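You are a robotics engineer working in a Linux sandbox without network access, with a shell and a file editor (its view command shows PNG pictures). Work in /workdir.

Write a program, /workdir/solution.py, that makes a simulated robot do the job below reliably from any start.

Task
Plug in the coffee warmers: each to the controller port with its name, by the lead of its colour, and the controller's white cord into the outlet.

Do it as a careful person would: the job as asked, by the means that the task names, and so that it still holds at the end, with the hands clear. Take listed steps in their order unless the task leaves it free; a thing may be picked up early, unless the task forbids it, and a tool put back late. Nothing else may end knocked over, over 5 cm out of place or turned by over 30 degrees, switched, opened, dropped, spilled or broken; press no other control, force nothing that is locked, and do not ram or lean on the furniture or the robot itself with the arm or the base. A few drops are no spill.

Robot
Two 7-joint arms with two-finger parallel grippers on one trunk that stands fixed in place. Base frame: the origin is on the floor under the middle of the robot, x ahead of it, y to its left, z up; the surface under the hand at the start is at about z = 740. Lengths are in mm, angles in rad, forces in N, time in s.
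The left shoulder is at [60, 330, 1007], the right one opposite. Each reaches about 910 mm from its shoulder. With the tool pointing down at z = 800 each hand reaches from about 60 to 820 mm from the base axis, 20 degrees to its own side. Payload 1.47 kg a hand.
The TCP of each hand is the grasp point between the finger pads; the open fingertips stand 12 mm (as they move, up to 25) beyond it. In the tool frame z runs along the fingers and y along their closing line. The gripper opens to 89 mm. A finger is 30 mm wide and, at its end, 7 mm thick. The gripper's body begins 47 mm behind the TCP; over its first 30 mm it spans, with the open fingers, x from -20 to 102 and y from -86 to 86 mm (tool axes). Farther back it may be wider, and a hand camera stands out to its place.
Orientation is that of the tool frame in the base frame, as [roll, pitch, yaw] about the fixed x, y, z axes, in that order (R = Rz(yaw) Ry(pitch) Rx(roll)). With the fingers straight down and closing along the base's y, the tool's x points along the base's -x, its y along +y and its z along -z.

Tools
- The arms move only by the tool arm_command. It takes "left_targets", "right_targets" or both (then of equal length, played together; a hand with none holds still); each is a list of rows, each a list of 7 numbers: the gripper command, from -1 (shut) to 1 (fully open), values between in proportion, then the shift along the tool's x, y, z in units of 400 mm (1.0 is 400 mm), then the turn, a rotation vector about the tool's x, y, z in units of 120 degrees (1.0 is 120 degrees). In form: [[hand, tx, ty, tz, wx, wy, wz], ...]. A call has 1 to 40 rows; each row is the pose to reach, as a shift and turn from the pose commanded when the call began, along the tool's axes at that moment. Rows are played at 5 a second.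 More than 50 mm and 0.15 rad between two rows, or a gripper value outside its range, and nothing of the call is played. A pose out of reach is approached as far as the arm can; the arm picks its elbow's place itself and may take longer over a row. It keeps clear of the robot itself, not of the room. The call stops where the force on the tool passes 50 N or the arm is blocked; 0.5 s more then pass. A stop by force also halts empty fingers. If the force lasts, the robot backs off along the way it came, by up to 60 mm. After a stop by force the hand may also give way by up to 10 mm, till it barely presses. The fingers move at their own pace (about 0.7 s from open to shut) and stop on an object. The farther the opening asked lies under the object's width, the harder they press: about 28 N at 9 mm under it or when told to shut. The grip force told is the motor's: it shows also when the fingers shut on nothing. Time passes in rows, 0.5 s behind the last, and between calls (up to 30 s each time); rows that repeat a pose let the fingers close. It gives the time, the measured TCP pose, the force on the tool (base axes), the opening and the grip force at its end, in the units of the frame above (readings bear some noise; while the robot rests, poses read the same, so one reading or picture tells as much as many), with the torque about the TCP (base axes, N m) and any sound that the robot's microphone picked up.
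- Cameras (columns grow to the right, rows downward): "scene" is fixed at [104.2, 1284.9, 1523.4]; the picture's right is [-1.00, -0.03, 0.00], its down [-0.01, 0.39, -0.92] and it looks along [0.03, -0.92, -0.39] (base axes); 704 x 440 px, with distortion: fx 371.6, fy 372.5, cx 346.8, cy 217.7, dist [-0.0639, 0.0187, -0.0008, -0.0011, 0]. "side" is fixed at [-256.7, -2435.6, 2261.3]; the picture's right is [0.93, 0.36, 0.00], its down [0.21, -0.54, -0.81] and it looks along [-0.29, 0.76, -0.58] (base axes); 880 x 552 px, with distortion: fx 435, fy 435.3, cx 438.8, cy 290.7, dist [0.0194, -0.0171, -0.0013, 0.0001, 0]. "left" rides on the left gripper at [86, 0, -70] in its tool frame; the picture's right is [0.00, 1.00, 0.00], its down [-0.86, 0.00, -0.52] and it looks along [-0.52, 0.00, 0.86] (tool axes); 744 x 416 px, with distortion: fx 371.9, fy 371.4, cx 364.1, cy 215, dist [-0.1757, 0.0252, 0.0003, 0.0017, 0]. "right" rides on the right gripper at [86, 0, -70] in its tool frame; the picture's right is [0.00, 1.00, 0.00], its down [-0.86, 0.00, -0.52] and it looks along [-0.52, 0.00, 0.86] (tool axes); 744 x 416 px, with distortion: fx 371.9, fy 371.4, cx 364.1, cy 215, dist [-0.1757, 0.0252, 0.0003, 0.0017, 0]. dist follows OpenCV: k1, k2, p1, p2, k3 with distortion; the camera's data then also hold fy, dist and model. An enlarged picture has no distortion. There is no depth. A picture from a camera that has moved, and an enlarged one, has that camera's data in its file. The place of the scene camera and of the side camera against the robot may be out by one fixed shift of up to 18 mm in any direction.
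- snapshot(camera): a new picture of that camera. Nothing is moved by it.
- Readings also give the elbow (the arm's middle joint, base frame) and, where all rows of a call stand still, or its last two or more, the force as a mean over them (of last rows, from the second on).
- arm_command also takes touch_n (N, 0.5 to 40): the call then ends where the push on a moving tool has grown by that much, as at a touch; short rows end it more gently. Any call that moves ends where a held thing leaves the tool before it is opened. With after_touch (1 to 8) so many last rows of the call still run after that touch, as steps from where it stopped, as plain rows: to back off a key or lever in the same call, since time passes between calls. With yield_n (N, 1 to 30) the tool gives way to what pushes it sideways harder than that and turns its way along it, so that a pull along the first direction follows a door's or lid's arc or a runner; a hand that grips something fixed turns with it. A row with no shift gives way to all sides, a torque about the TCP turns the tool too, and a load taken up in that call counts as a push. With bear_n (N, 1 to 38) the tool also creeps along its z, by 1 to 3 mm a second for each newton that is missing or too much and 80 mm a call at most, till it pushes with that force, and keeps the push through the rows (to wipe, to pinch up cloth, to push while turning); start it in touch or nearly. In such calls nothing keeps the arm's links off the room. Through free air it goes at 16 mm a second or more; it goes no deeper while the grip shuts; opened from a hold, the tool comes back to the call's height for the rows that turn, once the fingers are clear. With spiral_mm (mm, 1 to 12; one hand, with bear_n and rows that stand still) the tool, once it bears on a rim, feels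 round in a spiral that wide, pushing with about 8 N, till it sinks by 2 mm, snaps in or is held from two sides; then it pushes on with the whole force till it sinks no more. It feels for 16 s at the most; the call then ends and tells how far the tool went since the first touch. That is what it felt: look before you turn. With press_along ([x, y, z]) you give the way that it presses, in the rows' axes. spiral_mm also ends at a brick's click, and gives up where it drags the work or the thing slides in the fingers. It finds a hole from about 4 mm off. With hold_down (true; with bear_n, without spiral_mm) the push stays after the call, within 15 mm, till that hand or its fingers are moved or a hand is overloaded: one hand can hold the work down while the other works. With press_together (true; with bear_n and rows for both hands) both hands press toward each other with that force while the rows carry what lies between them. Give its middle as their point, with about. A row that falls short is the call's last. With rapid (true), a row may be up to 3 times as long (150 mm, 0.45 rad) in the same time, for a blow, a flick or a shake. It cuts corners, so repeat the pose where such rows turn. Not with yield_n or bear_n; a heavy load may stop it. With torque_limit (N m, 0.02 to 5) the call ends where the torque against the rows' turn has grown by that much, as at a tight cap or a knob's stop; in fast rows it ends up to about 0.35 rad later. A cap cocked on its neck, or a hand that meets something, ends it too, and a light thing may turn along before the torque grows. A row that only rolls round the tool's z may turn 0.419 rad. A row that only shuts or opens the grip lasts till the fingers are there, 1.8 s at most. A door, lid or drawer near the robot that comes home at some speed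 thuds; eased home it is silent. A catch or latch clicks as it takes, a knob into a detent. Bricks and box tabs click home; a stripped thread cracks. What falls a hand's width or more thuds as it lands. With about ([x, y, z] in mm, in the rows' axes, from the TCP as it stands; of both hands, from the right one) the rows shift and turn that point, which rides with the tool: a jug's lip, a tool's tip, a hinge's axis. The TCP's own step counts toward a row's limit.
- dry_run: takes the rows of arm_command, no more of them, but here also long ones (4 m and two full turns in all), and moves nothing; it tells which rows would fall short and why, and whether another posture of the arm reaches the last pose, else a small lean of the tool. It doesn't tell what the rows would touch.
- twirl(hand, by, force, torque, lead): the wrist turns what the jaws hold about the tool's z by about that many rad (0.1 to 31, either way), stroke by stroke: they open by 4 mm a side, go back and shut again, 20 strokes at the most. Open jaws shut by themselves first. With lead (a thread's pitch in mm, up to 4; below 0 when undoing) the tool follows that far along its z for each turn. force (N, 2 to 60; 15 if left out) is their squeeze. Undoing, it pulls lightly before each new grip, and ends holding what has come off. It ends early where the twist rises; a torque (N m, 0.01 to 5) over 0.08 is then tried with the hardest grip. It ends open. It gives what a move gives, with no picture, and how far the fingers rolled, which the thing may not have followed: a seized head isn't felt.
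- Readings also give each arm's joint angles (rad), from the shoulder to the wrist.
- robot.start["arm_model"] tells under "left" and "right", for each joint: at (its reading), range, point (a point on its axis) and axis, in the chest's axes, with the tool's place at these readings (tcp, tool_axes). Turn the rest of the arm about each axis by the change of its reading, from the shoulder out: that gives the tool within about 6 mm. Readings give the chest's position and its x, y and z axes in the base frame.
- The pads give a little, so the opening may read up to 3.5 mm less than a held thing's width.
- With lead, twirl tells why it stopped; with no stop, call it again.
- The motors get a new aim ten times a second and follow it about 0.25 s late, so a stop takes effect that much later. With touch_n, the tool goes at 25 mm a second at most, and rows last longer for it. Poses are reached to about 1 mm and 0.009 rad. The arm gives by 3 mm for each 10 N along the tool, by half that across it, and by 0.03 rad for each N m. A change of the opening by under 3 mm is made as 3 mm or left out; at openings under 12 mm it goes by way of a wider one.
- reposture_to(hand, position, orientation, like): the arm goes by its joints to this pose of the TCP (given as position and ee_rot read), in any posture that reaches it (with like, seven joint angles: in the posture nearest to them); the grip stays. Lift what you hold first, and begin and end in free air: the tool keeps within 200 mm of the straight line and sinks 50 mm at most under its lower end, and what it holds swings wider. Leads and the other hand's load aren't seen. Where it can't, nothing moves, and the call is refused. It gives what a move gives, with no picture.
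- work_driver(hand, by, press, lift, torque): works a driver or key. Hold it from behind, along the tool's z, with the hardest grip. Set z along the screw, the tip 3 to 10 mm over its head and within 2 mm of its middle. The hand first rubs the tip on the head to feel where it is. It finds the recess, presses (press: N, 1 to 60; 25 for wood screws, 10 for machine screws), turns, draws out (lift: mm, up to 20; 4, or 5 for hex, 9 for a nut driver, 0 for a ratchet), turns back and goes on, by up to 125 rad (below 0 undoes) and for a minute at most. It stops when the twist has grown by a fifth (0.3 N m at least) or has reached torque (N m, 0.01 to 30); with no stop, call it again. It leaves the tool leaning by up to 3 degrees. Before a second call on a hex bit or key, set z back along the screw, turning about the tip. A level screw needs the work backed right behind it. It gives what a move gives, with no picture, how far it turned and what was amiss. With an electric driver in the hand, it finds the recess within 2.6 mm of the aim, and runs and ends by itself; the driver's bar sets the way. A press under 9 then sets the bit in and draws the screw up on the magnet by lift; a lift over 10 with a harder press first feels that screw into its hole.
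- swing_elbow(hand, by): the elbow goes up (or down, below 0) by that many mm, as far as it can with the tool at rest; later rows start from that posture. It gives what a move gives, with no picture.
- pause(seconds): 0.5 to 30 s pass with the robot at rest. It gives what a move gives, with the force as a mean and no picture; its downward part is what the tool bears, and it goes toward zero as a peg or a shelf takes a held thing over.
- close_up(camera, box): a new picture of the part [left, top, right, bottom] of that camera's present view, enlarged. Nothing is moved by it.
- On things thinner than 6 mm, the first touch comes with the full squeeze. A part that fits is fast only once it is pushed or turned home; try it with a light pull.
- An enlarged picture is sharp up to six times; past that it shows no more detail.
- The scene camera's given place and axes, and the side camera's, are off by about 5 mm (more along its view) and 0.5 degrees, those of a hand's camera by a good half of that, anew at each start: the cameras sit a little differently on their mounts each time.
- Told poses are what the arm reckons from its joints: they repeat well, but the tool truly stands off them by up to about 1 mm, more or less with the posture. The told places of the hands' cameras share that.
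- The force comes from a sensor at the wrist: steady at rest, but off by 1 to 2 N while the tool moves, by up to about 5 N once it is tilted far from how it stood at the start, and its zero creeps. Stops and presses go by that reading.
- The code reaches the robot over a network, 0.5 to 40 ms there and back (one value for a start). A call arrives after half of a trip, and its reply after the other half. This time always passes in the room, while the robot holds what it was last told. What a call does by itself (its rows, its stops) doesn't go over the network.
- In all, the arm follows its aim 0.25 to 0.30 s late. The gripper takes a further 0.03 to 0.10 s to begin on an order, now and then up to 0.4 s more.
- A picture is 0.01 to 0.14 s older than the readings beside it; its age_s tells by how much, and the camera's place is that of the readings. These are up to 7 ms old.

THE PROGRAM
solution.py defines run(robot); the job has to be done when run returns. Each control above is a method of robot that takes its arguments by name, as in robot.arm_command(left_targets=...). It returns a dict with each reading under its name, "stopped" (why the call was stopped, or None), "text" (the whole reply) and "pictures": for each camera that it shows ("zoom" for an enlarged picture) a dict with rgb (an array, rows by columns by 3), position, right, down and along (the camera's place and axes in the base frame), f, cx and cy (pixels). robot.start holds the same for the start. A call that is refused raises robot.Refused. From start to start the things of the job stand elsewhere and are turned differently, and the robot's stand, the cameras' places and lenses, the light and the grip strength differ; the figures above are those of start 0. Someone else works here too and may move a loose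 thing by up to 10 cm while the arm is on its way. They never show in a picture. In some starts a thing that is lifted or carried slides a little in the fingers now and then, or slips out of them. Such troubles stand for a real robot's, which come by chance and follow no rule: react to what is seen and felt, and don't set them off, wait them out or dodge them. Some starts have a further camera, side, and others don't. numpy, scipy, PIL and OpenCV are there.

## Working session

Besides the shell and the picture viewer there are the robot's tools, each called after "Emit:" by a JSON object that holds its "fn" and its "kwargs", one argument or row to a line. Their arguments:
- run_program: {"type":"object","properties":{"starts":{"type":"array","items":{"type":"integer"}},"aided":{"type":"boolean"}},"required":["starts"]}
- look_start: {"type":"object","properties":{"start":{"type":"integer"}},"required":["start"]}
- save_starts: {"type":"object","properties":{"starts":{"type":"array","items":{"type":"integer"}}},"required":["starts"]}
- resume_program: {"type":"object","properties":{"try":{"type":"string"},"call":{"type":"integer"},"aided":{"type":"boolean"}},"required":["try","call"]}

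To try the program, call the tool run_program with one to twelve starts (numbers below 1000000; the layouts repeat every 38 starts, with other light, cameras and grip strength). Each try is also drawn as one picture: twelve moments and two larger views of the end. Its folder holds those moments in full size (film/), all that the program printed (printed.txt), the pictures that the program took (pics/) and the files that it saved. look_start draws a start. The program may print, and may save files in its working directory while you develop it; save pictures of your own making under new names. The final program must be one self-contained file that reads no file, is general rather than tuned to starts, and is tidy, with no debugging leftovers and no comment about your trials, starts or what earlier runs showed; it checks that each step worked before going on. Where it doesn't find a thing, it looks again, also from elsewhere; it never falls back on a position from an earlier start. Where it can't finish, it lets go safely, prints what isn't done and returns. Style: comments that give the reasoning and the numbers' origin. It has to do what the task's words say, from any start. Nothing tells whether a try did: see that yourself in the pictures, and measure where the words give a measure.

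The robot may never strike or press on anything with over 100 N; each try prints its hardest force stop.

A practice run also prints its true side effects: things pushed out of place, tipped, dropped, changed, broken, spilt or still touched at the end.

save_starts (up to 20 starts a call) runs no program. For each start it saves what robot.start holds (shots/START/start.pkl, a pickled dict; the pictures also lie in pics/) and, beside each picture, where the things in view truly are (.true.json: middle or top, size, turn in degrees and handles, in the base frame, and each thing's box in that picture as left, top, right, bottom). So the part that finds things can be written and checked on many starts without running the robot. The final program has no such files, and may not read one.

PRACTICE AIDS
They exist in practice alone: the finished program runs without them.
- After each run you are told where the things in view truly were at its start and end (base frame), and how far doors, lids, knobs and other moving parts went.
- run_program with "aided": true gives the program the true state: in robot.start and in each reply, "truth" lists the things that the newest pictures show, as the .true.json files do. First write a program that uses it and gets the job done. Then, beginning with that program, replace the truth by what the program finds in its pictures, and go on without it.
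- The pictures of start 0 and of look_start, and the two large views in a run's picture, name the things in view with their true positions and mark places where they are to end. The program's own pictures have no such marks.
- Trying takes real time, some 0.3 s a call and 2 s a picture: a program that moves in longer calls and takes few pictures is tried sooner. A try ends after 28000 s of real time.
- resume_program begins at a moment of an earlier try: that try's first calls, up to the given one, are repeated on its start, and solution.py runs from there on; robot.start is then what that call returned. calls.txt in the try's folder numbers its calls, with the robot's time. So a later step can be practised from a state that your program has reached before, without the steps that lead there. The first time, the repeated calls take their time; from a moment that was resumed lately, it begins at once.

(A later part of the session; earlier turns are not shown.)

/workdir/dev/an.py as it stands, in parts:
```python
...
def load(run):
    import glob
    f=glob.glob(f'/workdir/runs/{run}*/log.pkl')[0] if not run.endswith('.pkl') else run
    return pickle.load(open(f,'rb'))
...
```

```bash
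cd /workdir; sed -n 420,900p dev/core.py
```

```text
    match = cv2.matchTemplate(flat, cv2.GaussianBlur(np.float32(pattern), (0, 0), 1.2), cv2.TM_CCOEFF_NORMED)
    _, score, _, (j, i) = cv2.minMaxLoc(match)
    return points[i + half, j + half] if score > 0.7 else None


def fit_outlet(view, row, guess):
    """The outlet's exact place, or None.  Its plate is about flush with the row."""
    place, met = fit_outline(view, -view.tint("white"), lambda x: (placed(OUTLET_HOLES, x, axes(row.yaw)), []),
                             guess + (row.gap(guess) - 1) * row.inward, [0.3, 5, 5], (3, 2, 1, 0.6))
    return place if met > 0.7 else None


class Plan:
    """The table in front of the devices as seen from above, a pixel to the mm."""

    def __init__(self, view, row, middle, size, height):
        self.size = size
        self.low = np.append(middle[:2] - np.array(size) / 2, row.origin[2] + height)
        points = (self.low + grid(np.arange(size[0]), np.arange(size[1]), [0])).reshape(*size, 3)
        rgb = sample(view.rgb, view.project(points))
        seen = np.isfinite(rgb[..., 0])
        # Whatever stands above the table by the devices is drawn beyond their foot.
        ahead = row.gap(points) > 0
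        rgb = np.nan_to_num(rgb)
        self.masks = {colour: mask & ahead for colour, mask in colour_masks(rgb).items()}
        grey = rgb.mean(2)
        usual = np.median(grey[seen & ahead]) if (seen & ahead).any() else 128
        coarse = np.where(seen & ahead, grey, usual)[::5, ::5].clip(0, 255).astype(np.uint8)
        table = cv2.resize(cv2.medianBlur(coarse, 21), grey.shape[::-1]).astype(np.float32)
        # White plastic is a fifth brighter than the table or more, as far as the camera has room for that.
        lead = np.clip(0.55 * (view.rgb.max() - table), 10, 0.17 * table)
        self.masks["white"] = (rgb.min(2) > table + lead) & ahead
        gaudy = np.ptp(rgb, axis=2) > np.maximum(0.3 * rgb.max(2), 30)
        gaudy &= ~cv2.dilate(np.uint8(sum(self.masks.values())), np.ones((7, 7), np.uint8)).astype(bool)
        # Shadows keep half the light.  Right beside a plug they are darker, but only a few mm wide.
        dark = cv2.morphologyEx(np.uint8(grey < 0.45 * table), cv2.MORPH_OPEN, np.ones((7, 7), np.uint8)) > 0
        self.masks["clutter"] = (gaudy | dark) & (row.gap(points) > 8)

    def index(self, points):
        """The pixels of points of the base frame; the border stands for what lies beyond."""
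        return tuple(np.clip(np.rint(points[..., k] - self.low[k]).astype(int), 0, self.size[k] - 1) for k in (0, 1))

    def at(self, mask, points):
        return mask[self.index(points)]

    def add_pin(self, plug):
        """Count a barrel plug's bare pin, and 3 mm beyond, as part of its lead; the picture only shows a glint."""
        pin = self.index(plug.front + grid(np.arange(0, 12.5, 0.5), np.arange(-3, 3, 0.5), [0]) @ axes(plug.yaw).T)
        self.masks["white"][pin], self.masks[plug.colour][pin] = False, True

    def others(self, colour):
        """Everything that is neither table nor of this colour."""
        return np.any([mask for c, mask in self.masks.items() if c != colour], 0)

    def plugs(self, colour):
        """The plugs of this colour, best first: a thick body, a cord behind it and nothing ahead."""
        kind = MAINS if colour == "white" else BARREL
        own = self.masks[colour]
        r, h = kind.width / 2, kind.length / 2
        depth = cv2.distanceTransform(np.pad(np.uint8(own), 1), cv2.DIST_L2, 5)[1:-1, 1:-1]
        cores = np.argwhere(depth[::2, ::2] > 0.55 * r) * 2
        if not len(cores):
            return []
        cores = self.low + np.c_[cores, np.zeros(len(cores))]
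        # Another cord lying over the plug counts for half.
        filled = own + 0.5 * np.any([m for c, m in self.masks.items() if c not in (colour, "clutter")], 0)
        zones = [(filled, 1.0, grid(np.linspace(2 - h, h - 2, 7), [-0.72 * r, 0.72 * r], [0])),
                 (filled, 0.4, grid(np.linspace(-h - 28, -h - 6, 6), [0], [0])),
                 (own, -0.5, grid([h + r + 2, h + r + 7], [-0.6 * r, 0, 0.6 * r], [0])),
                 (own, -0.4, grid(np.linspace(-h, h, 5), [-1.2 * r - 3, 1.2 * r + 3], [0])),
                 (own, -0.3, grid([-h - r - 3, -h - r - 8], [-0.4 * r - 4.5, 0.4 * r + 4.5], [0]))]
        yaws = np.arange(-180, 180, 4)
        scores = np.array([sum(weight * self.at(mask, cores[:, None] + zone @ axes(yaw).T).mean(1)
                               for mask, weight, zone in zones) for yaw in yaws])
        found = []
        while scores.max() > 0.9:
            # Of the poses that fit equally well, the middle one.
            k, i = np.unravel_index(scores.argmax(), scores.shape)
            near = np.linalg.norm(cores - cores[i], axis=1) < kind.length + 10
            ks, js = np.nonzero((scores > scores.max() - 0.03) & near & (abs(wrap(yaws - yaws[k])) < 30)[:, None])
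            yaw = wrap(yaws[ks], yaws[k]).mean()
            found.append(Plug(colour, cores[js].mean(0) + h * axes(yaw)[:, 0], yaw))
            scores[:, near] = 0
        return found

    def ends(self, colour, toward):
        """Guesses at a hidden plug: where each piece of its lead ends toward +y or -y, the farthest first."""
        count, labels = cv2.connectedComponents(np.uint8(self.masks[colour]))
        ends = []
        for label in range(1, count):
            points = self.low + np.pad(np.argwhere(labels == label), ((0, 0), (0, 1)))
            tip = points[np.argmax(toward * points[:, 1])]
            near = points[np.linalg.norm(points - tip, axis=1) < 40]
            ends.append(Plug(colour, tip, heading(tip - near.mean(0))))
        return sorted((end for end in ends if self.has_cord(end)), key=lambda end: -toward * end.front[1])

    def has_cord(self, plug):
        """Whether some 100 mm of cord can be followed from it."""
        return len(self.holds(plug)) > 12

    def holds(self, plug, length=np.inf):
        """Places along a lead as (point, heading, width): the plug, then every 5 mm of so much cord."""
        own = cv2.GaussianBlur(np.float32(self.masks[plug.colour]), (0, 0), 2)
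        trail = own + 0.3 * self.others(plug.colour)  # it may pass under another
        point, yaw = plug.point(-plug.kind.length - 8), plug.yaw
        points = [point]
        while 5 * len(points) < min(length, plug.kind.tail):
            turns = np.arange(-36, 37, 4)
            ways = np.array([-axes(yaw + turn)[:, 0] for turn in turns])
            score = self.at(trail, point + ways[:, None] * np.arange(3, 13)[:, None]).mean(1) - abs(turns) / 400
            if score.max() < 0.2:
                break
            yaw, point = yaw + turns[score.argmax()], point + 5 * ways[score.argmax()]
            points.append(point)
        cord = [(np.mean(points[i - 3:i + 4], 0), heading(points[i - 3] - points[i + 3]), CORD)
                for i in range(4, len(points) - 3)]
        return [(plug.point(-plug.kind.length / 2), plug.yaw, plug.kind.width)] + cord

    def in_the_way(self, colour, middle, yaw, width, opening):
        """What the fingers would meet, coming down round a thing of this colour and width."""
        out = opening / 2 + FINGER + 1
        zone = grid(np.arange(-16, 16.1), np.arange(-out, out + 0.1), [0])
        points = middle + zone @ axes(yaw).T
        beside = abs(zone[:, 1]) > width * 0.65 + 4
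        # Less than 15 square mm is noise, or a graze.
        return {c for c, mask in self.masks.items() if self.at(mask, points[beside | (c != colour)]).sum() > 15}


# ---------------------------------------------------------------- the hands

def finger_model():
    """The open fingertips in the tool frame, and covers that hide where the fingers go on."""
    parts = [box([-15, 46.6, -8], [15, 53, 12], 0.7), box([-14, 44.4, -8], [14.3, 47.6, 10.9], 0.7)]
    covers = [box([-16, 43, -40], [17, 58, -2], 0.5)]
    return [[solid * [1, side, 1] for solid in solids for side in (-1, 1)] for solids in (parts, covers)]


def hand_corners(opening):
    """The hand's outermost points in the tool frame: fingertips, fingers, knuckles, camera."""
    w = opening / 2
    return np.concatenate([grid([-15, 15], [-w - FINGER, w + FINGER], [TIPS]),
                           grid([-15, 15], [-w - 14, w + 14], [0]),
                           grid([-20, 20], [-w - 52, w + 52], [TIPS - 63]),
                           grid([102], [-45, 45], [-47])])


class Hand:
    def __init__(self, robot, name):
        self.robot, self.name = robot, name
        self.side = 1 if name == "left" else -1
        self.shoulder = np.array(robot.start["chest position"]) + robot.start["arm_model"][name]["point"][0]
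        self.opening = OPEN
        self.angles = np.zeros(3)  # yaw, tilt, roll; yaw counts on past half a turn, as the wrist does
        self.camera_shift, self.gains = np.zeros(3), np.ones(3)
        self.sounds = ""
        self.read(robot.start)

    def read(self, reply):
        self.position = np.array(reply[f"{self.name}_position"], float)
        self.axes = Rotation.from_euler("xyz", reply[f"{self.name}_ee_rot"]).as_matrix()
        yaw, pitch, roll = Rotation.from_matrix(self.axes @ tool_axes((0, 0, 0))).as_euler("ZYX", degrees=True)
        self.angles = np.array([wrap(yaw, self.angles[0]), -pitch, roll])
        self.force = np.array(reply[f"{self.name}_ft_force"], float)
        self.width = reply[f"{self.name}_grip_width"]
        self.sounds += " ".join(line for line in reply["text"].splitlines() if line.startswith("heard"))

    # Reach

    def reaches(self, position, angles):
        """By the arm model the wrist lies 247 mm behind the TCP and 76 mm off the tool's axis,
        and at most 649 mm from the shoulder; 635 keeps the elbow a little bent."""
        along = tool_axes(angles)[:, 2]
        arm = position - 247 * along - self.shoulder
        return np.hypot(np.linalg.norm(np.cross(arm, along)) - 76, arm @ along) < 635

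    def wrist_yaw(self, position, yaw, margin=0.0):
        """This yaw as the wrist can take it, or None.

        The last joint ends where the camera looks straight away from the
        shoulder; the elbow adds about 30 degrees.  More than 200 degrees the
        other way would wind a cord round the fingers on the way back.
        """
        middle = heading(position - self.shoulder) + 85 * self.side
        yaw = wrap(yaw, middle)
        return yaw if abs(yaw - middle) <= 115 - margin else None

    # Moving

    def play(self, steps, **options):
        """Play (shift, turn) rows in the tool's axes; returns why they were stopped, if so."""
        grip = 2 * self.opening / OPEN - 1
        rows = [[grip, *map(float, shift / 400), *map(float, turn / 120)] for shift, turn in steps]
        reply = self.robot.arm_command(**{f"{self.name}_targets": rows}, **options)
        self.read(reply)
        return reply["stopped"]

    def move(self, position, angles=None, step=35.0):
        """Go there in a straight line through free air."""
        angles = self.angles if angles is None else np.array(angles, float)
        # Rows count from the pose last commanded, so a hand that was pressing on something needs a second go.
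        for _ in range(2):
            start, first = self.position, self.angles
            count = 1 + int(max(np.linalg.norm(position - start) / step, abs(angles - first).sum() / 7))
            # Twenty rows a call keep each call's turn under half a circle.
            for shares in np.array_split(np.arange(1, count + 1) / count, 1 + (count - 1) // 20):
                steps = [((start + share * (position - start) - self.position) @ self.axes,
                          Rotation.from_matrix(self.axes.T @ tool_axes(first + share * (angles - first)))
                          .as_rotvec(degrees=True)) for share in shares]
                stopped = self.play(steps + steps[-1:])
                if stopped:
                    raise Setback(stopped)
            if np.linalg.norm(self.position - position) < 6 and abs(self.angles - angles).max() < 3:
                return
            if np.linalg.norm(self.force) > 8:
                break
        raise Setback(f"the {self.name} hand fell short of {np.round(position)}")

    def settle(self, position, angles):
        """Move, and correct the millimetre by which the arm may miss."""
        for _ in range(3):
            self.move(position, angles, step=20)
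            if np.linalg.norm(self.position - position) < 0.6:
                break

    def shift(self, vector, step=10.0, turn=np.zeros(3), **options):
        """Shift (and turn by a rotation vector) from the pose last commanded, not from the one reached."""
        count = min(1 + int(np.linalg.norm(vector) / step), 39)
        steps = [(vector @ self.axes * i / count, turn @ self.axes * i / count) for i in range(1, count + 1)]
        return self.play(steps + steps[-1:], **options)

    def grip(self, opening):
        """Open or shut the fingers; five rows are the second that they need."""
        self.opening = opening
        return self.play([(np.zeros(3), np.zeros(3))] * 5)

    def within_reach(self, position, angles):
        """That place, drawn back from the devices as far as the arm's length demands."""
        return next((position - back * X for back in range(0, 150, 5) if self.reaches(position - back * X, angles)),
                    position)

    def posture(self, position, yaw):
        """Rough joint angles for a pose, with the elbow out to its own side.

        That keeps the arm off the upright upper arm, where joints 1 and 3 spin,
        and leaves the last joint room to turn the hand from the socket outward.
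        """
        inward = -self.side * np.radians(heading(position - self.shoulder))
        return [inward - 1.3, 0.8, 1.4, 2.1, -0.85, 1.0, inward + self.side * np.radians(yaw) - 2.6]

    def travel(self, position, angles, opening=OPEN):
        """Go there with empty fingers, by the joints, which may let the hand sink by 50 mm on the way."""
        level = TABLE + ROW_HEIGHT + TIPS + 50
        if self.position[2] < level - 5:
            self.move(self.within_reach(np.append(self.position[:2], level), self.angles))
        above = self.within_reach(np.append(position[:2], max(level, position[2])), angles)
        try:
            reply = self.robot.reposture_to(
                hand=self.name, position=above.tolist(),
                orientation=Rotation.from_matrix(tool_axes(angles)).as_euler("xyz").tolist(),
                like=[float(angle) for angle in self.posture(above, angles[0])])
            self.angles = np.array(angles, float)
            self.read(reply)
        except self.robot.Refused:
            self.move(above, angles)
        self.opening = opening
        self.move(position, angles)

    # Looking

    def look(self):
        picture = self.robot.snapshot(camera=self.name)["pictures"][self.name]
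        return View(picture, self.axes @ self.camera_shift, self.gains)

    def look_closely(self, point, size):
        """An enlarged picture of about `size` mm round a point."""
        picture = self.robot.start["pictures"][self.name]
        x, y, z = (point - self.position) @ self.axes - self.camera_shift - [86, 0, -70]
        depth = -0.52 * x + 0.86 * z  # the camera's place and axes on the hand are as told
        middle = np.array([y, -0.86 * x - 0.52 * z]) / depth * picture["f"] + [picture["cx"], picture["cy"]]
        half = size / 2 / depth * picture["f"]
        middle = np.clip(middle, half, np.array(picture["rgb"].shape[1::-1]) - half)
        reply = self.robot.close_up(camera=self.name, box=[int(v) for v in (*middle - half, *middle + half)])
        return View(reply["pictures"]["zoom"], self.axes @ self.camera_shift, self.gains)

    def calibrate(self):
        """Find the camera's colour cast from the grey table, and its true place on the hand
        (some mm off the told one) from the outline of the open fingers."""
        self.camera_shift, self.gains = np.zeros(3), np.ones(3)
        view = self.look()
        bright = view.rgb.max(2)
        grey = view.rgb[(np.ptp(view.rgb, axis=2) < 0.25 * bright) & (bright > 80) & (bright < 240)]
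        cast = np.median(grey, 0)
        self.gains = cast.mean() / cast
        fingers = finger_model()
        self.camera_shift, met = fit_outline(
            view, -bright, lambda x: [placed(solids, self.position - self.axes @ x, self.axes) for solids in fingers],
            np.zeros(3), [5] * 3, (8, 5, 2, 1, 1))
        return met > 0.85


# ---------------------------------------------------------------- the job

PLUG_ROOM = 56.0  # the knuckles let a leaning hand pick up a plug that lies this far from the devices, along them
CORD_ROOM = 75.0  # the same for an upright hand, which a cord needs
FARTHEST = 310.0  # nothing is laid down farther from them: the table ends at some 430 mm, and a cord needs room
PLAIN = 0.22      # least edge strength of a plug that is really there; it usually shows about twice that
PATIENCE = 5      # steps spent on one socket before the others go first
MOST_TRIES = 16   # steps spent on one socket before it is given up


class Job:
    def __init__(self, robot):
        self.robot = robot
        self.left, self.right = Hand(robot, "left"), Hand(robot, "right")
        self.sockets = []
        self.row = None

    @property
    def table(self):
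        return self.row.origin[2] if self.row else TABLE

    def park(self, hand):
        """High up and out to its own side, clear of the things and of the other hand."""
        place = np.array([400.0, 330.0 * hand.side, 1080.0])
        if np.linalg.norm(hand.position - place) > 20:
            hand.travel(place, (15 * hand.side, 0, 0))

    def make_way(self, hand):
        self.park(self.left if hand is self.right else self.right)

    # Finding the sockets

    def survey(self):
        for hand in (self.left, self.right):
            # From these places the fingers stand out against the table.
            for x, y in ((330, 230), (280, 180), (380, 280)):
                hand.travel(np.array([x, y * hand.side, 950.0]), (0, 0, 0))
                if hand.calibrate():
                    break
            else:
                raise Setback(f"the {hand.name} camera does not show its fingers")
        self.find_ports()

    def glance(self, hand, x, y):
        """A picture of the devices' fronts, from above their tops."""
        self.make_way(hand)
        hand.travel(np.array([x, y, 905.0]), (0, 28, 0))
        return hand.look()

    def study(self, hand, place, size=50):
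        """An enlarged picture of a socket, from just before and above it."""
        self.make_way(hand)
        position = place - 65 * X + 55 * Z
        tilt = next((t for t in range(0, 30, 5) if hand.reaches(position + 80 * Z, (0, t, 0))), 30)
        if np.linalg.norm(hand.position - position) < 200 and abs(hand.position[2] - position[2]) < 20:
            hand.opening = OPEN
            hand.move(position, (0, tilt, 0))
        else:
            hand.travel(position, (0, tilt, 0))
        return hand.look_closely(place, size)

    def find_ports(self):
        sightings = []
        stops = [(530, -180), (530, 0), (530, 170), (530, 380),
                 (570, -280), (570, -90), (570, 80), (570, 280), (570, 460),
                 (470, -230), (470, -50), (470, 130), (470, 400)]
        for x, y in stops:
            sightings += find_rings(self.glance(self.left if y > 50 else self.right, x, y))
            rings = []
            for _, colour, place in sorted(sightings, key=lambda sighting: -sighting[0]):
                if all(np.linalg.norm(p - place) > 30 for _, p in rings):
                    rings.append((colour, place))
            pairs = [[p for c, p in rings if c == colour] for colour in COLOURS]
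            if all(len(pair) == 2 for pair in pairs):
                break
        else:
            raise Setback("the six ports were not found")
        # The controller has the three rings of different colours that lie closest together.
        choice = min(grid(*[[0, 1]] * 3), key=lambda c: np.ptp([pair[i][1] for pair, i in zip(pairs, c)]))
        sockets = []
        for colour, pair, i in zip(COLOURS, pairs, choice):
            sockets += [Socket(colour, "controller", pair[i], self.right),
                        Socket(colour, "warmer", pair[1 - i], self.left)]
        for socket in sorted(sockets, key=lambda s: -s.place[1]):
            for offset in (0 * Y, 15 * Y, -15 * Y):
                place = fit_ring(self.study(socket.hand, socket.place + offset), socket.colour, socket.place)
                if place is not None:
                    socket.place = place
                    break
            else:
                raise Setback(f"{socket} was not made out")
        places = np.array([socket.place for socket in sockets])
        slope = np.polyfit(places[:, 1], places[:, 0], 1)[0]
        self.row = Row(places.mean(0) - PORT_HEIGHT * Z, heading([1, -slope]))
        self.sockets = sockets

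    def find_outlet(self):
        """The outlet stands in the row, beyond its last port."""
        last = min((socket.place for socket in self.sockets), key=lambda place: place[1])
        for back, aside in ((150, 120), (120, 170), (180, 60), (150, 260), (110, 100)):
            guess = find_outlet(self.glance(self.right, last[0] - back, last[1] - aside), self.row)
            place = None if guess is None else fit_outlet(self.study(self.right, guess), self.row, guess)
            if place is not None:
                self.sockets.append(Socket("white", "outlet", place, self.right))
                return
        raise Setback("the outlet was not found")

    # Finding a plug

    def overview(self, hand, y, nearer=0.0, height=3.0):
        """A plan of the table round y, from 440 mm above it."""
        self.make_way(hand)
        y = np.clip(y, -400, 50) if hand is self.right else np.clip(y, -50, 400)
        hand.travel(np.array([455.0 - nearer, y, self.table + 360]), (0, -8, 0))
        return Plan(hand.look(), self.row, np.array([510.0, y]), (520, 900), height)

    def partner(self, socket):
        return next((s for s in self.sockets if s.colour == socket.colour and s is not socket), None)

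    def side_of(self, socket):
        """Whether it lies toward +y or -y from the other socket of its lead; 0 for the outlet."""
        return np.sign(socket.place[1] - (self.partner(socket) or socket).place[1])

    def plug_for(self, socket, plan):
        """The loose plug that belongs in this socket: of a lead's two, the one on its side."""
        partner = self.partner(socket)
        plugs = [p for p in plan.plugs(socket.colour) if self.row.gap(p.front) > 4]  # the others are seated
        if partner is None:
            # Other white things stand about; the plug is the one with a cord, which leads to the controller.
            controller = min((s.place for s in self.sockets if s.device == "controller"), key=lambda p: p[1])
            return next((p for p in plugs if plan.has_cord(p) and np.linalg.norm(p.front - controller) < 380), None)
        toward = self.side_of(socket)
        if not partner.filled and len(plugs) < 2:
            plugs = [p for p in plugs if toward * (p.front[1] - (socket.place[1] + partner.place[1]) / 2) > -100]
        return max(plugs[:2], key=lambda p: toward * p.front[1], default=None)

    def confirm(self, hand, *guesses):
        """A plug's exact pose from an enlarged picture, or None if the thing is not shaped like it."""
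        kind = guesses[0].kind
        for guess in guesses:
            guess.front[2] = self.table + kind.width / 2
        view = hand.look_closely(guesses[0].point(-kind.length / 2), 80)
        # A guess may be out along the plug; of a slim one, the relief's end may have been taken for the front.
        errors = [(0, 0), (-9, 0), (9, 0)] + [(-41, 180)] * (kind is BARREL)
        plug, met = max((fit_lying(view, Plug(guess.colour, guess.point(along), wrap(guess.yaw + turn)))
                         for guess in guesses for along, turn in errors), key=lambda fit: fit[1])
        return plug if met > 0.5 else None

    def search(self, sockets):
        """The socket to serve next, the loose plugs by socket and the plan; None if five looks show no plug."""
        hand = sockets[0].hand
        other = self.left if hand is self.right else self.right
        y = np.mean([s.place[1] for s in sockets]) if hand is self.right else 400
        height = 14.0 if sockets[0].colour == "white" else 5.0
        for looker, aside, nearer in ((hand, 0, 0), (hand, 0, 110), (hand, -170 * hand.side, -30),
                                      (hand, -85 * hand.side, 40), (other, 0, 40)):
            plan = self.overview(looker, y + aside, nearer, height)
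            plugs = {socket: plug for socket in sockets if (plug := self.plug_for(socket, plan))}
            for plug in plugs.values():
                plan.add_pin(plug)
            for socket in sorted(plugs, key=lambda s: self.rank(s, plugs, plan)):
                if plug := self.confirm(looker, plugs[socket]):
                    return socket, {**plugs, socket: plug}, plan
        return None

    # Picking up

    def stance(self, hand, points, yaw, opening, most_lean):
        """Tool angles for gripping across `yaw` at each of these points of the table, or None.

        By the devices the knuckles need room, so the hand leans away from them
        as little as will do.  It keeps 3 mm clear.
        """
        yaw = hand.wrist_yaw(points[0], yaw)
        if yaw is None:
            return None
        away = -np.sign(np.sin(np.radians(yaw - self.row.yaw)))
        for lean in np.arange(0, most_lean + 0.1, 2.5):
            angles = np.array([yaw, 0, away * lean])
            corners = hand_corners(opening) @ tool_axes(angles).T
            positions = [self.grip_position(point, angles, opening) for point in points]
```

```bash
cd /workdir; sed -n 900,1440p dev/core.py
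```

```text
            positions = [self.grip_position(point, angles, opening) for point in points]
            if all(self.row.gap(p + corners).min() > 3 and hand.reaches(p + 50 * Z, angles) for p in positions):
                return angles
        return None

    def ways_in(self, hand, plug, plan, turn=0):
        """The ways to get the fingers round a plug, the shortest first, as (landing, angles, opening).

        Where other leads lie against it, they land ahead of it or behind it and
        comb along it from there.  Beyond its pins they may land shut, which takes
        less room, and to one side.  `turn` is the hand's yaw against the plug's.
        """
        kind = plug.kind
        if "clutter" in plan.in_the_way(plug.colour, plug.grip, plug.yaw, kind.width, kind.opening):
            return
        beyond = GRIP_BACK + kind.pins + 18  # half a finger's width, and 3 mm to spare
        ways = [(along * X, kind.opening) for along in sorted(np.arange(-25, beyond, 5), key=abs)]
        ways += [(beyond * X + aside * Y, 0) for aside in sorted(range(-12, 13, 4), key=abs)]
        for offset, opening in ways:
            landing = plug.grip + axes(plug.yaw) @ offset
            if not plan.in_the_way(plug.colour, landing, plug.yaw, kind.width, opening + 1):
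                angles = self.stance(hand, [plug.grip, landing], plug.yaw + turn, kind.opening, kind.lean)
                if angles is not None:
                    yield landing, angles, opening

    def grip_position(self, middle, angles, opening):
        """The TCP with `middle` halfway between the fingers and their tips down on the table."""
        frame = tool_axes(angles)
        lowest = (hand_corners(opening) @ frame.T)[:, 2].min()
        return middle + frame[:, 2] * (self.table - lowest - middle[2]) / frame[2, 2]

    def hover(self, hand, middle, angles, opening):
        """Look from 50 mm above a grip, where the fingers hide nothing of it."""
        self.make_way(hand)
        hand.travel(self.grip_position(middle, angles, opening) + 50 * Z, angles, opening)
        return Plan(hand.look(), self.row, middle, (200, 200), middle[2] - self.table)

    def touch_down(self, hand, position, angles):
        """Lower the fingertips till they touch; returns how far above `position` that was."""
        hand.settle(position + 50 * Z, angles)
        # Nothing that lies on the table is as high as 18 mm, but a cord may hang there.
        if hand.shift(-32 * Z, step=4, touch_n=6):
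            raise Setback("the fingers met something above the table")
        hand.settle(position + 18 * Z, angles)
        hand.shift(-21 * Z, step=1.0, touch_n=3)
        return hand.position[2] - position[2]

    def comb(self, hand, plug, landing, angles):
        """Slide the fingers from their landing to a plug's grip, 0.7 mm above the table, pushing its neighbours off."""
        way = axes(plug.yaw)[:, 0]
        opening = plug.kind.opening + 3  # 4 mm to each side: room to pass its front, but none for a cord
        start = self.grip_position(landing, angles, hand.opening)
        end = self.grip_position(plug.grip, angles, opening)
        along = (end - start) @ way * way
        hand.shift(end - start - along + 0.7 * Z, step=2, touch_n=8)
        hand.grip(opening)
        hand.shift(along, step=2, touch_n=8)
        hand.shift(-0.7 * Z)

    def shut_on(self, hand, kind):
        """Shut the fingers on the table.  A leaning hand's lower finger rises as it shuts, so it sinks by as much."""
        sink = (hand.opening - kind.width) / 2 * abs(np.sin(np.radians(hand.angles[2])))
        hand.opening = 0
        hand.play([(-sink * Z @ hand.axes, np.zeros(3))] * 5)

    def pick_up(self, hand, plug, plan, turn=0):
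        """Grip a plug that lies on the table.  Returns it as then seen, or None if it is hemmed in."""
        kind = plug.kind
        way = next(self.ways_in(hand, plug, plan, turn), None)
        if way is None:
            return None
        near = self.hover(hand, *way)
        seen = [p for p in near.plugs(plug.colour) if np.linalg.norm(p.front - plug.front) < 40]
        plug = self.confirm(hand, *seen, plug)
        if plug is None:
            raise Setback("the plug is no longer there")
        for neighbour in [p for colour in COLOURS if colour != plug.colour for p in near.plugs(colour)]:
            near.add_pin(neighbour)
        for landing, angles, opening in self.ways_in(hand, plug, plan, turn):
            # So near, the hand's shadow leaves only the coloured leads to be told from the table.
            if not near.in_the_way(plug.colour, landing, plug.yaw, kind.width, opening) & set(COLOURS):
                break
        else:
            return None
        hand.opening = opening
        if self.touch_down(hand, self.grip_position(landing, angles, opening), angles) > 3:
            raise Setback("the fingers came down on something")
        if np.linalg.norm(landing - plug.grip) > 1:
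            self.comb(hand, plug, landing, angles)
        self.shut_on(hand, kind)
        # A neighbour's pin that is caught beside the relief holds the fingers 1.4 mm wider, and would be carried
        # along.  The plug is then taken by its front half, which will do for moving it to where it is gripped anew.
        if hand.width > kind.width + 1.2:
            hand.grip(kind.opening)
            hand.shift(12 * axes(plug.yaw)[:, 0] + Z, step=3)
            self.shut_on(hand, kind)
        if abs(hand.width - kind.width) > 2.5:
            raise Setback(f"the fingers shut to {hand.width} mm on the {plug.colour} plug")
        return plug

    def lift(self, hand, height):
        """Raise what is held by `height`, and draw back to where the hand can turn (85 mm from the row)."""
        hand.move(hand.position + 12 * Z, step=6)
        back = max(85 - self.row.gap(hand.position), 0)
        hand.move(hand.position + (height - 12) * Z - back * self.row.inward, step=15)

    def let_go(self, hand):
        """Open enough to leave a plug without stirring its neighbours, and rise clear."""
        hand.grip(min(max(hand.width, hand.opening) + 12, OPEN))
        hand.shift(30 * Z)

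    # Making a plug fit to be picked up

    def free_spot(self, hand, plan, plug, yaw, shunned=()):
        """Where a plug's front may be laid: clear of other things and of the shunned places, near by, in reach."""
        room = cv2.distanceTransform(np.uint8(~plan.others(plug.colour)), cv2.DIST_L2, 5)
        spots = plug.front + grid(np.arange(-220, 121, 10), np.arange(-200, 201, 10), [0])
        body = spots[:, None] + np.arange(-70, 11, 10)[:, None] * axes(yaw)[:, 0]
        score = np.minimum(plan.at(room, body).min(1), 40) - 0.06 * np.linalg.norm(spots - plug.front, axis=1)
        if len(shunned):
            score += np.minimum(np.linalg.norm((spots[:, None] - shunned)[..., :2], axis=2).min(1), 55)
        gaps = self.row.gap(body)
        score -= 0.5 * np.maximum(110 - gaps.min(1), 0) + np.maximum(gaps.max(1) - FARTHEST, 0)
        score -= np.maximum(np.linalg.norm((spots - hand.shoulder)[:, :2], axis=1) - 620, 0)
        # Toward the cord it always has slack; the other way it might tug at the far end.
        score -= 0.3 * np.maximum((spots - plug.front) @ axes(plug.yaw)[:, 0], 0)
        return spots[score.argmax()]

    def lay_down(self, hand, position, angles):
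        hand.move(np.append(position[:2], hand.position[2]), angles, step=20)
        hand.shift((self.table + TIPS + 1 - hand.position[2]) * Z, step=4, touch_n=4)
        self.let_go(hand)

    def put_aside(self, socket, plan, shunned=()):
        """Lay down a plug that is held before its socket."""
        plug = Plug(socket.colour, socket.place - 110 * self.row.inward, 0)
        goal = self.free_spot(socket.hand, plan, plug, 0, shunned) - GRIP_BACK * X
        self.lay_down(socket.hand, goal, (self.row.yaw, 0, 0))

    def beside(self, socket, point):
        """How far a point of the table lies from a seated plug and its cord, which hangs out to 80 mm."""
        hanging = socket.place - np.arange(0, 81, 10)[:, None] * self.row.inward
        return np.linalg.norm((hanging - point)[:, :2], axis=1).min()

    def beside_seated(self, point):
        return min((self.beside(s, point) for s in self.sockets if s.filled), default=np.inf)

    def draw_out(self, hand, plug, spots, plan):
        """Move a lead's end off the first of these spots and onto none of them.

        It is gripped by the free hold that is nearest to that spot.  Returns whether there was one.
        """
        holds = plan.holds(plug)
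        for i in np.argsort([np.linalg.norm(hold[0] - spots[0]) for hold in holds]):
            point, yaw, width = holds[i]
            point, opening = np.append(point[:2], self.table + width / 2), width + 13
            stances = [a for turn in (0, 180) if (a := self.stance(hand, [point], yaw + turn, opening, 0)) is not None]
            free = not plan.in_the_way(plug.colour, point, yaw, width, opening + 2)
            if stances and free and self.beside_seated(point) > 30:
                break
        else:
            return False
        angles = stances[0]
        near = self.hover(hand, point, angles, opening)
        zone = point + grid(np.arange(-12, 13), np.arange(-opening / 2, opening / 2 + 0.1), [0]) @ axes(yaw).T
        own = near.at(near.masks[plug.colour], zone)
        if own.sum() < 10 * CORD:
            raise Setback(f"the {plug.colour} lead is no longer there")
        self.touch_down(hand, self.grip_position(zone[own].mean(0), angles, opening), angles)
        hand.grip(0)
        if not 1 < hand.width < width + 5:
            raise Setback(f"the fingers shut to {hand.width} mm on the {plug.colour} lead")
        # The lead moves along with the hand up to some 50 mm beyond the hold.
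        end = np.array([hold[0] for hold in holds[:i + 10]]) - plug.front
        spot = self.free_spot(hand, plan, plug, plug.yaw, np.concatenate([spot - end for spot in spots]))
        # From a far hold the plug only follows a pull along the cord.
        goal = hand.position + spot - plug.front + 0.25 * (point - plug.front)
        goal += max(self.row.gap(goal) - FARTHEST, 0) * self.row.inward
        # The bend behind a seated plug gives 40 mm of slack.
        for anchor in (s.place for s in self.sockets if s.filled and s.colour == plug.colour):
            share = (np.linalg.norm(point - anchor) + 40) / np.linalg.norm(goal - anchor)
            goal = anchor + min(share, 1) * (goal - anchor)
        # A barrel plug is lifted over its neighbours; the mains plug is dragged, so that it stays upright.
        self.lift(hand, min(25 + 0.6 * np.linalg.norm(point - plug.front), 110) if plug.kind is BARREL else 20)
        # A lead that is caught somewhere is left there: 5 N may pull a plug out.
        hand.shift((goal - hand.position) * [1, 1, 0], step=5, touch_n=4)
        self.lay_down(hand, hand.position, angles)
        return True

    def hook(self, hand, plug, plan):
        """Sweep a lead's end away from the devices with shut fingers, slanted in behind its plug or cord.

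        At 40 degrees only the fingertips come near the wall.  Their lower edge
        then stands 15 mm from it, and the lead's own width is needed besides.
        Returns whether there was need of this and a place for it, 50 mm from any seated plug.
        """
        inward = self.row.inward
        angles = np.array([self.row.yaw + 90 * hand.side, 0, -40 * hand.side])

        def landing(point, width):
            return point + min(width + 6, self.row.gap(point) - 15) * inward

        def fitness(hold):
            point, _, width = hold
            others = plan.in_the_way(plug.colour, landing(point, width) + 3 * inward, self.row.yaw + 90, 0, 0)
            return min(self.row.gap(point) - width - 15, 0), not others - {plug.colour}

        holds = [hold for hold in plan.holds(plug, 270)
                 if self.row.gap(hold[0]) < CORD_ROOM + 15 and self.beside_seated(hold[0]) > 50
                 and hand.reaches(hold[0] + 90 * Z, angles)]
        if not holds or self.row.gap(plug.grip) > CORD_ROOM:
            return False
        point, _, width = max(holds, key=fitness)
        edge = np.append(landing(point, width)[:2], self.table)
        position = edge - tool_axes(angles) @ [0, FINGER * hand.side, TIPS]
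        self.make_way(hand)
        hand.travel(position + 70 * Z, angles, 0)
        self.touch_down(hand, position, angles)
        hand.shift(0.7 * Z)
        far = max(self.row.gap(point) + 30, PLUG_ROOM if width > CORD else CORD_ROOM)
        stopped = hand.shift(-(far - width - self.row.gap(edge)) * inward, step=4, touch_n=8)
        hand.shift(20 * Z + 4 * inward)
        if stopped:
            raise Setback(f"the {plug.colour} lead could not be swept out")
        return True

    def unplug(self, device, plug, plan):
        """Take out this device's seated plug whose cord shuts a loose one in.  Returns whether there was one."""
        seated = [s for s in self.sockets
                  if s.filled and s.device == device and s.tries < PATIENCE and self.beside(s, plug.grip) < 60]
        if not seated:
            return False
        socket = min(seated, key=lambda s: self.beside(s, plug.grip))
        hand = socket.hand
        socket.standoff = self.standoff(socket)
        if not socket.filled:
            raise Setback(f"the plug has come out of {socket}")
        self.take_seated(socket)
        # It then waits till the other one is in.
        socket.standoff, socket.tries = None, PATIENCE
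        sounds = hand.sounds
        hand.shift(-35 * self.row.inward, step=1.5)
        hand.sounds = sounds  # this pop is meant
        if abs(hand.width - BARREL.width) > 2.5:
            raise Setback(f"the fingers slid off the {socket.colour} plug")
        self.put_aside(socket, plan, [plug.grip])
        return True

    def uncover(self, socket):
        """A plug that is nowhere to be seen is in its socket after all, or hidden and is drawn out by its cord."""
        socket.tries += 3
        self.check(socket, doubt=True)
        if socket.filled:
            return
        if socket.kind is BARREL:
            plan = self.overview(socket.hand, socket.place[1])
            for end in plan.ends(socket.colour, self.side_of(socket)):
                if self.draw_out(socket.hand, end, [end.front], plan):
                    return
        raise Setback(f"the {socket.colour} plug was not found")

    def turn_round(self, hand, plug, plan):
        """Turn a plug that points where the wrist cannot follow, gripping it the other way round."""
        plug = self.pick_up(hand, plug, plan, turn=180)
        if plug is None:
            return False
        # Of the turns that the wrist can make, the one that leaves the plug best for the next grip.
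        turns = [t for t in range(-150, 151, 10) if hand.wrist_yaw(hand.position, hand.angles[0] + t, 15) is not None
                 and abs(hand.wrist_yaw(hand.position, hand.angles[0] + t) - hand.angles[0] - t) < 1]
        turn = min(turns, key=lambda t: abs(wrap(plug.yaw + t - 60 * hand.side)) + 0.2 * abs(t))
        goal = self.free_spot(hand, plan, plug, plug.yaw + turn) - GRIP_BACK * axes(plug.yaw + turn)[:, 0]
        self.lift(hand, 30)
        self.lay_down(hand, goal, (hand.angles[0] + turn, 0, 0))
        return True

    # Plugging in

    def in_hand(self, hand, kind, front, pitch):
        """Where the held plug's front now is in the tool frame, and its pitch against the hand."""
        if abs(hand.width - kind.width) > 2.5:
            raise Setback("the plug has left the fingers")
        frame = hand.axes @ tool_axes((0, 0, 0)) @ axes(0, pitch)
        place = hand.position + hand.axes @ (front * [1, 0, 1])  # the fingers centre it
        view = hand.look_closely(place - (kind.length / 2 + 2) * frame[:, 0], 62)
        offset, strength = fit_from_behind(view, kind.held(hand.width), kind.cord, place, frame, [3.5, 0.3, 3.5, 7])
        if strength < PLAIN:
            raise Setback("the held plug was not made out")
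        return (place + frame @ offset[:3] - hand.position) @ hand.axes, pitch + offset[3]

    def aim(self, socket, front, pitch):
        """The tool pose at which a held plug's pins just reach the socket; `front` is in the tool frame."""
        hand, kind = socket.hand, socket.kind
        pins = front + tool_axes((0, 0, 0)) @ axes(0, pitch)[:, 0] * kind.pins
        # Leaning toward the device, the hand would soon touch it; the socket takes up the rest.
        tilt = max(-pitch, -3)
        # A round plug may be rolled, which brings the wrist nearer to its shoulder.
        for roll in range(0, 31 if kind is BARREL else 1, 5):
            angles = np.array([self.row.yaw, tilt, -roll * hand.side])
            position = socket.place - tool_axes(angles) @ pins
            if hand.reaches(position + kind.pins * self.row.inward, angles):
                break
        return position, angles

    def push_home(self, socket, mouth, angles):
        """Push till the plug snaps in; at the TCP's place `mouth` its pins just reach the socket.

        Returns how deep the hand got.  The arm gives like a spring of 2.5 N a mm
        and dips as it does, so each step also sets the hand upright again and
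        yields to what the socket pushes sideways.
        """
        hand, inward, pins = socket.hand, self.row.inward, socket.kind.pins
        heard, rest = hand.sounds.count("snap"), hand.force

        def step(ahead):
            force = hand.force - rest
            give = np.clip(0.15 * (force - force @ inward * inward), -1, 1) + 0.15 * ahead * Z
            upright = Rotation.from_matrix(tool_axes(angles) @ hand.axes.T).as_rotvec(degrees=True)
            return hand.shift(ahead * inward + give, step=1.5, turn=0.7 * upright)

        hand.shift(((mouth - hand.position) @ inward + pins) * inward, step=1.0, touch_n=4)
        enough = 41  # plugs take up to 35 N to latch
        for _ in range(30):
            depth, push = (hand.position - mouth) @ inward, (rest - hand.force) @ inward
            if hand.sounds.count("snap") > heard:
                enough = min(enough, max(push + 7, 20))  # a little more takes it the last 1.5 mm
            # Pins that have missed get only 14 N.  Deeper than they are long, the plug is sliding in the fingers.
            if push > (enough if depth > 2.5 else 14) or depth > pins + 3 or step(2.0):
                break
        for _ in range(6):
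            push = (rest - hand.force) @ inward
            if push < 2:
                break
            step(-push / 3.2)
        socket.snapped |= hand.sounds.count("snap") > heard
        return depth

    def insert(self, socket, plug, plan):
        """Carry the plug that has just been gripped to the socket and push it home."""
        hand, kind, inward = socket.hand, socket.kind, self.row.inward
        front, pitch = (plug.front - hand.position) @ hand.axes, 0.0
        socket.snapped = False
        self.lift(hand, 55)
        mouth, angles = self.aim(socket, front * [1, 0, 1], pitch)
        hand.move(np.append((mouth - 45 * inward)[:2], hand.position[2]), angles, step=25)
        # Should the pins miss, they are tried a little to each side.
        for miss in (0 * Z, 1.5 * Z, -2 * Z, 2 * Y, -2 * Y):
            hand.move(mouth - 22 * inward, angles, step=10)
            front, pitch = self.in_hand(hand, kind, front, pitch)
            # It has to stand out of the fingers (15 mm), lie well between their tips and about level.
            if -front[0] < 17.5 or front[2] > TIPS - 1 or not -14 < pitch < (9 if kind is BARREL else 5):
                break
            mouth, angles = self.aim(socket, front, pitch)
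            hand.settle(mouth + miss - 4 * inward, angles)
            if self.push_home(socket, mouth + miss, angles) > 2.5 or socket.snapped:
                self.let_go(hand)
                return
            hand.shift(-5 * inward)
        self.put_aside(socket, plan)
        raise Setback(f"the {plug.colour} plug was laid down to be gripped anew")

    def standoff(self, socket):
        """How far the plug in this socket still stands out, or None if there is none."""
        kind, frame = socket.kind, axes(self.row.yaw)
        guess = socket.place - kind.pins / 3 * self.row.inward
        view = self.study(socket.hand, socket.place - 20 * self.row.inward, 70)
        if kind is BARREL:
            shoulder = view.project(guess + np.arange(-30, -18)[:, None] * self.row.inward)
            there = np.median(sample(view.tint(socket.colour), shoulder[None])) > 15
        else:
            there = fit_outlet(view, self.row, socket.place) is None
        if not there:
            return None
        offset, _ = fit_from_behind(view, kind.seated, kind.cord, guess, frame, [kind.pins / 2, 0.7, 0.7, 2])
        # The camera looks down at 45 degrees, so a plug that seems high seems as much farther in.
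        return kind.pins / 3 - offset[0] - offset[2]

    def take_seated(self, socket, astride=False):
        """Grip a plug that is in its socket, or set the fingers astride its relief, 3 mm behind its shoulder.

        Returns the tool pose at which its pins would just reach the socket.
        """
        hand, kind = socket.hand, socket.kind
        back = kind.length + 15 if astride else GRIP_BACK + 2
        mouth, angles = self.aim(socket, np.array([-back, 0, TIPS - kind.width / 2 - 2]), 0)
        position = mouth + (kind.pins - socket.standoff - 3 * astride) * self.row.inward
        hand.opening = kind.width + 14
        hand.move(position + 40 * Z, angles)
        hand.settle(position, angles)
        hand.grip(kind.neck + 1 if astride else 0)
        return mouth, angles

    def check(self, socket, doubt):
        """See whether this socket has its plug, and push it on while it is not home, or once if in doubt.

        A plug that was held askew jams, and goes in when it is gripped anew in line with the
        socket.  One that slides in the grip is pushed by its shoulder, which takes no friction.
        """
        socket.standoff = self.standoff(socket)
        for astride in (False, True, False):
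            if socket.filled and (doubt or not socket.home):
                self.push_home(socket, *self.take_seated(socket, astride))
                socket.hand.shift(-2 * astride * self.row.inward)
                self.let_go(socket.hand)
                socket.standoff, doubt = self.standoff(socket), False

    # The order of work

    def rank(self, socket, plugs, plan):
        """Sorts the sockets so that no loose plug ends up under a lead that is plugged in.

        First come the plugs that have to be swept out from the devices.  Of those
        that can be picked up, next are the ones that lie against another loose
        lead, which would drag them along; then those whose cord will cover no other
        plug: it leaves its socket within a fan, between straight out and 45 degrees
        toward its other end, till it is back where it lay.  What has often failed comes last.
        """
        plug, side = plugs[socket], self.side_of(socket)
        way = next(self.ways_in(socket.hand, plug, plan, self.turn_for(socket.hand, plug)), None)
        cramped = way is None and self.row.gap(plug.grip) < CORD_ROOM
        tangled = plan.in_the_way(plug.colour, plug.grip, plug.yaw, plug.kind.width, plug.kind.width - 2)
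        tangled &= {p.colour for p in plugs.values()}
        far = max(self.row.gap(plug.front), 150) + 40
        covered = 0
        for grip in (p.grip for p in plugs.values() if p is not plug):
            aside, out = side * (socket.place[1] - grip[1]), self.row.gap(grip)
            covered = max(covered, min(aside + 40, out + 10 - aside, far - out))
        combing = 0 if way is None else round(np.linalg.norm(way[0] - plug.grip))
        return (socket.tries // PATIENCE, not cramped, way is None, not tangled, covered // 15, combing,
                side * socket.place[1])

    def turn_for(self, hand, plug):
        """0 if the wrist can follow this plug, else 180."""
        return 180 * (hand.wrist_yaw(plug.grip, plug.yaw) is None)

    def take(self, socket, plug, plan):
        """Plug a plug in, or at least turn it round for that.  Returns whether it could be picked up."""
        hand = socket.hand
        if self.turn_for(hand, plug):
            return self.turn_round(hand, plug, plan)
        plug = self.pick_up(hand, plug, plan)
        if plug is None:
            return False
        self.insert(socket, plug, plan)
        self.check(socket, doubt=not socket.snapped)
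        return True

    def work_on(self, sockets):
        """One step toward filling one of these sockets, which all belong to one hand."""
        found = self.search(sockets)
        if found is None:
            self.uncover(min(sockets, key=lambda s: s.tries))
            return
        socket, plugs, plan = found
        hand, plug = socket.hand, plugs[socket]
        socket.tries += 1
        socket.stuck = socket.stuck + 1 if np.linalg.norm(plug.front - socket.seen) < 5 else 0
        socket.seen = plug.front
        # Pulling at a lead may drag the others into a tangle, so it comes late; the outermost lead goes first.
        spots = [plug.grip] + [p.grip for p in plugs.values() if p is not plug]
        close = plan.in_the_way(plug.colour, plug.grip, plug.yaw, plug.kind.width, plug.kind.opening + 8)
        leads = sorted((p for p in plugs.values() if p is plug or p.colour in close),
                       key=lambda p: -self.row.gap(min((hold[0] for hold in plan.holds(p)),
                                                       key=lambda point: np.linalg.norm(point - plug.grip))))
        steps = [partial(self.take, socket, plug, plan), partial(self.hook, hand, plug, plan)]
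        steps += [partial(self.draw_out, hand, p, spots, plan) for p in leads]
        steps += [partial(self.unplug, socket.device, plug, plan)]
        # The first step that can be taken is taken; when two have changed nothing, the others get their turn.
        first = max(socket.stuck - 1, 0) % len(steps)
        if not any(step() for step in steps[first:] + steps[:first]):
            raise Setback(f"the {plug.colour} plug cannot be got at")

    def release(self, hand):
        """Put down whatever the hand still holds; by the devices that may be a plug in its socket."""
        if hand.opening == 0 and hand.width > 1:
            if self.row.gap(hand.position) > 50:
                hand.shift((self.table + TIPS - hand.position[2]) * Z, step=4, touch_n=4)
            self.let_go(hand)

    def attempt(self, step, *arguments):
        """Take a step; after a setback both hands let go.  Returns whether it went through."""
        try:
            step(*arguments)
            return True
        except (Setback, self.robot.Refused, ValueError) as setback:  # the last from a fit with nothing to go on
            print(f"setback: {setback}")
            for hand in (self.left, self.right):
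                self.release(hand)
            return False

    def empty(self):
        """The sockets to serve next: those of the first device that has any left."""
        for device in ("controller", "warmer", "outlet"):
            if sockets := [s for s in self.sockets if s.device == device and not s.filled and s.tries < MOST_TRIES]:
                return sockets
        return []

    def fill(self):
        # The bound also ends a run of setbacks that no socket is charged with.
        for _ in range(4 * MOST_TRIES):
            if sockets := self.empty():
                self.attempt(self.work_on, sockets)

    def popped(self):
        """Whether a plug was heard to come out: a later step may have pulled at its cord."""
        return "pop" in self.left.sounds + self.right.sounds

    def inspect(self):
        """Look at every socket once more."""
        doubt, self.left.sounds, self.right.sounds = self.popped(), "", ""
        for socket in sorted(self.sockets, key=lambda s: -s.place[1]):
            self.attempt(self.check, socket, doubt)

    def run(self):
        if self.attempt(self.survey) or self.attempt(self.survey):
            self.fill()
            if self.popped():
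                self.inspect()
                self.fill()
            if not self.attempt(self.find_outlet):
                self.attempt(self.find_outlet)
            for _ in range(3):
                self.fill()
                self.inspect()
                if not self.empty():
                    break
        for hand in (self.right, self.left):
            self.attempt(self.park, hand)
        undone = [str(s) for s in self.sockets if not s.home]
        undone += ["the ports"] * (not self.sockets) + ["the outlet"] * (len(self.sockets) < 7)
        print(f"not done: {', '.join(undone)}" if undone else "all seven plugs are in")


def run(robot):
    Job(robot).run()
```

```bash
cd /workdir; ls runs/036_start158 runs/033_start114; cat runs/036_start158/trace.txt | head; ls shots | tr '\n' ' '; python - <<'E'
import json,glob
f=sorted(glob.glob('shots/0/pics/*.true.json') or glob.glob('shots/0/*.true.json'))
print(f)
for g in f[:1]:
    d=json.load(open(g))
    for t in (d if isinstance(d,list) else d.get('things',d)): print(t)
E
```

```text
runs/033_start114:
calls.txt
film
film.png
log.pkl
pics
printed.txt
solution.py
states.pkl
trace.txt

runs/036_start158:
calls.txt
film
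film.png
log.pkl
pics
printed.txt
solution.py
states.pkl
trace.txt
setback: the right camera does not show its fingers
setback: the right camera does not show its fingers
not done: the ports, the outlet
[cpu] 1 pics 12
0 1 10 11 114 115 116 117 118 119 120 121 122 123 124 125 152 153 154 155 156 157 158 159 160 161 162 163 190 191 192 193 194 195 196 197 198 199 2 200 201 228 229 230 231 232 233 234 235 236 237 238 239 3 4 5 6 7 76 77 78 79 8 80 81 82 83 84 85 86 87 9 ['shots/0/pics/000_left.true.json', 'shots/0/pics/000_right.true.json', 'shots/0/pics/000_scene.true.json', 'shots/0/pics/000_side.true.json']
{'name': 'green lead', 'centre': [573.0, 193.0, 743.0], 'corners': [[573.0, 484.0, 746.0], [573.0, -98.0, 746.0], [573.0, -98.0, 746.0], [573.0, 484.0, 746.0]], 'top_z': 747.0, 'box': [73, 182, 559, 214]}
{'name': 'green plug', 'centre': [573.0, 507.0, 746.0], 'size': [13.0, 13.0, 50.0], 'yaw': -6.0, 'tilt': 90, 'foot_top_z': [740.0, 753.0], 'box': [557, 193, 597, 205]}
{'name': 'green plug', 'centre': [573.0, -121.0, 746.0], 'size': [13.0, 13.0, 50.0], 'yaw': -172.0, 'tilt': 90, 'foot_top_z': [740.0, 753.0], 'box': [46, 196, 75, 207]}
{'name': 'orange lead', 'centre': [445.0, 160.0, 743.0], 'corners': [[421.0, -132.0, 746.0], [421.0, -132.0, 746.0], [471.0, 452.0, 746.0], [471.0, 452.0, 746.0]], 'top_z': 747.0, 'box': [9, 56, 554, 129]}
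{'name': 'orange plug', 'centre': [473.0, 474.0, 746.0], 'size': [13.0, 13.0, 50.0], 'yaw': -20.0, 'tilt': 90, 'foot_top_z': [740.0, 753.0], 'box': [551, 103, 596, 122]}
{'name': 'orange plug', 'centre': [419.0, -155.0, 746.0], 'size': [13.0, 13.0, 50.0], 'yaw': 177.0, 'tilt': 90, 'foot_top_z': [740.0, 753.0], 'box': [-15, 74, 19, 96]}
{'name': 'blue lead', 'centre': [626.0, 155.0, 743.0], 'corners': [[609.0, -133.0, 746.0], [609.0, -133.0, 746.0], [645.0, 444.0, 746.0], [645.0, 444.0, 746.0]], 'top_z': 747.0, 'box': [63, 220, 513, 255]}
{'name': 'blue plug', 'centre': [647.0, 466.0, 746.0], 'size': [13.0, 13.0, 50.0], 'yaw': -12.0, 'tilt': 90, 'foot_top_z': [740.0, 753.0], 'box': [511, 245, 550, 258]}
{'name': 'blue plug', 'centre': [607.0, -156.0, 746.0], 'size': [13.0, 13.0, 50.0], 'yaw': 180.0, 'tilt': 90, 'foot_top_z': [740.0, 753.0], 'box': [36, 218, 65, 230]}
{'name': 'white mains cord', 'centre': [625.0, -221.0, 746.0], 'corners': [[515.0, -222.0, 743.0], [523.0, -285.0, 746.0], [799.0, -184.0, 756.0], [800.0, -170.0, 758.0]], 'top_z': 758.0, 'box': [-32, 148, 63, 290]}
{'name': 'white mains plug', 'centre': [608.0, -289.0, 754.0], 'size': [28.0, 28.0, 65.0], 'yaw': -86.0, 'tilt': 90, 'foot_top_z': [740.0, 768.0], 'box': [-30, 206, 0, 247]}
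```

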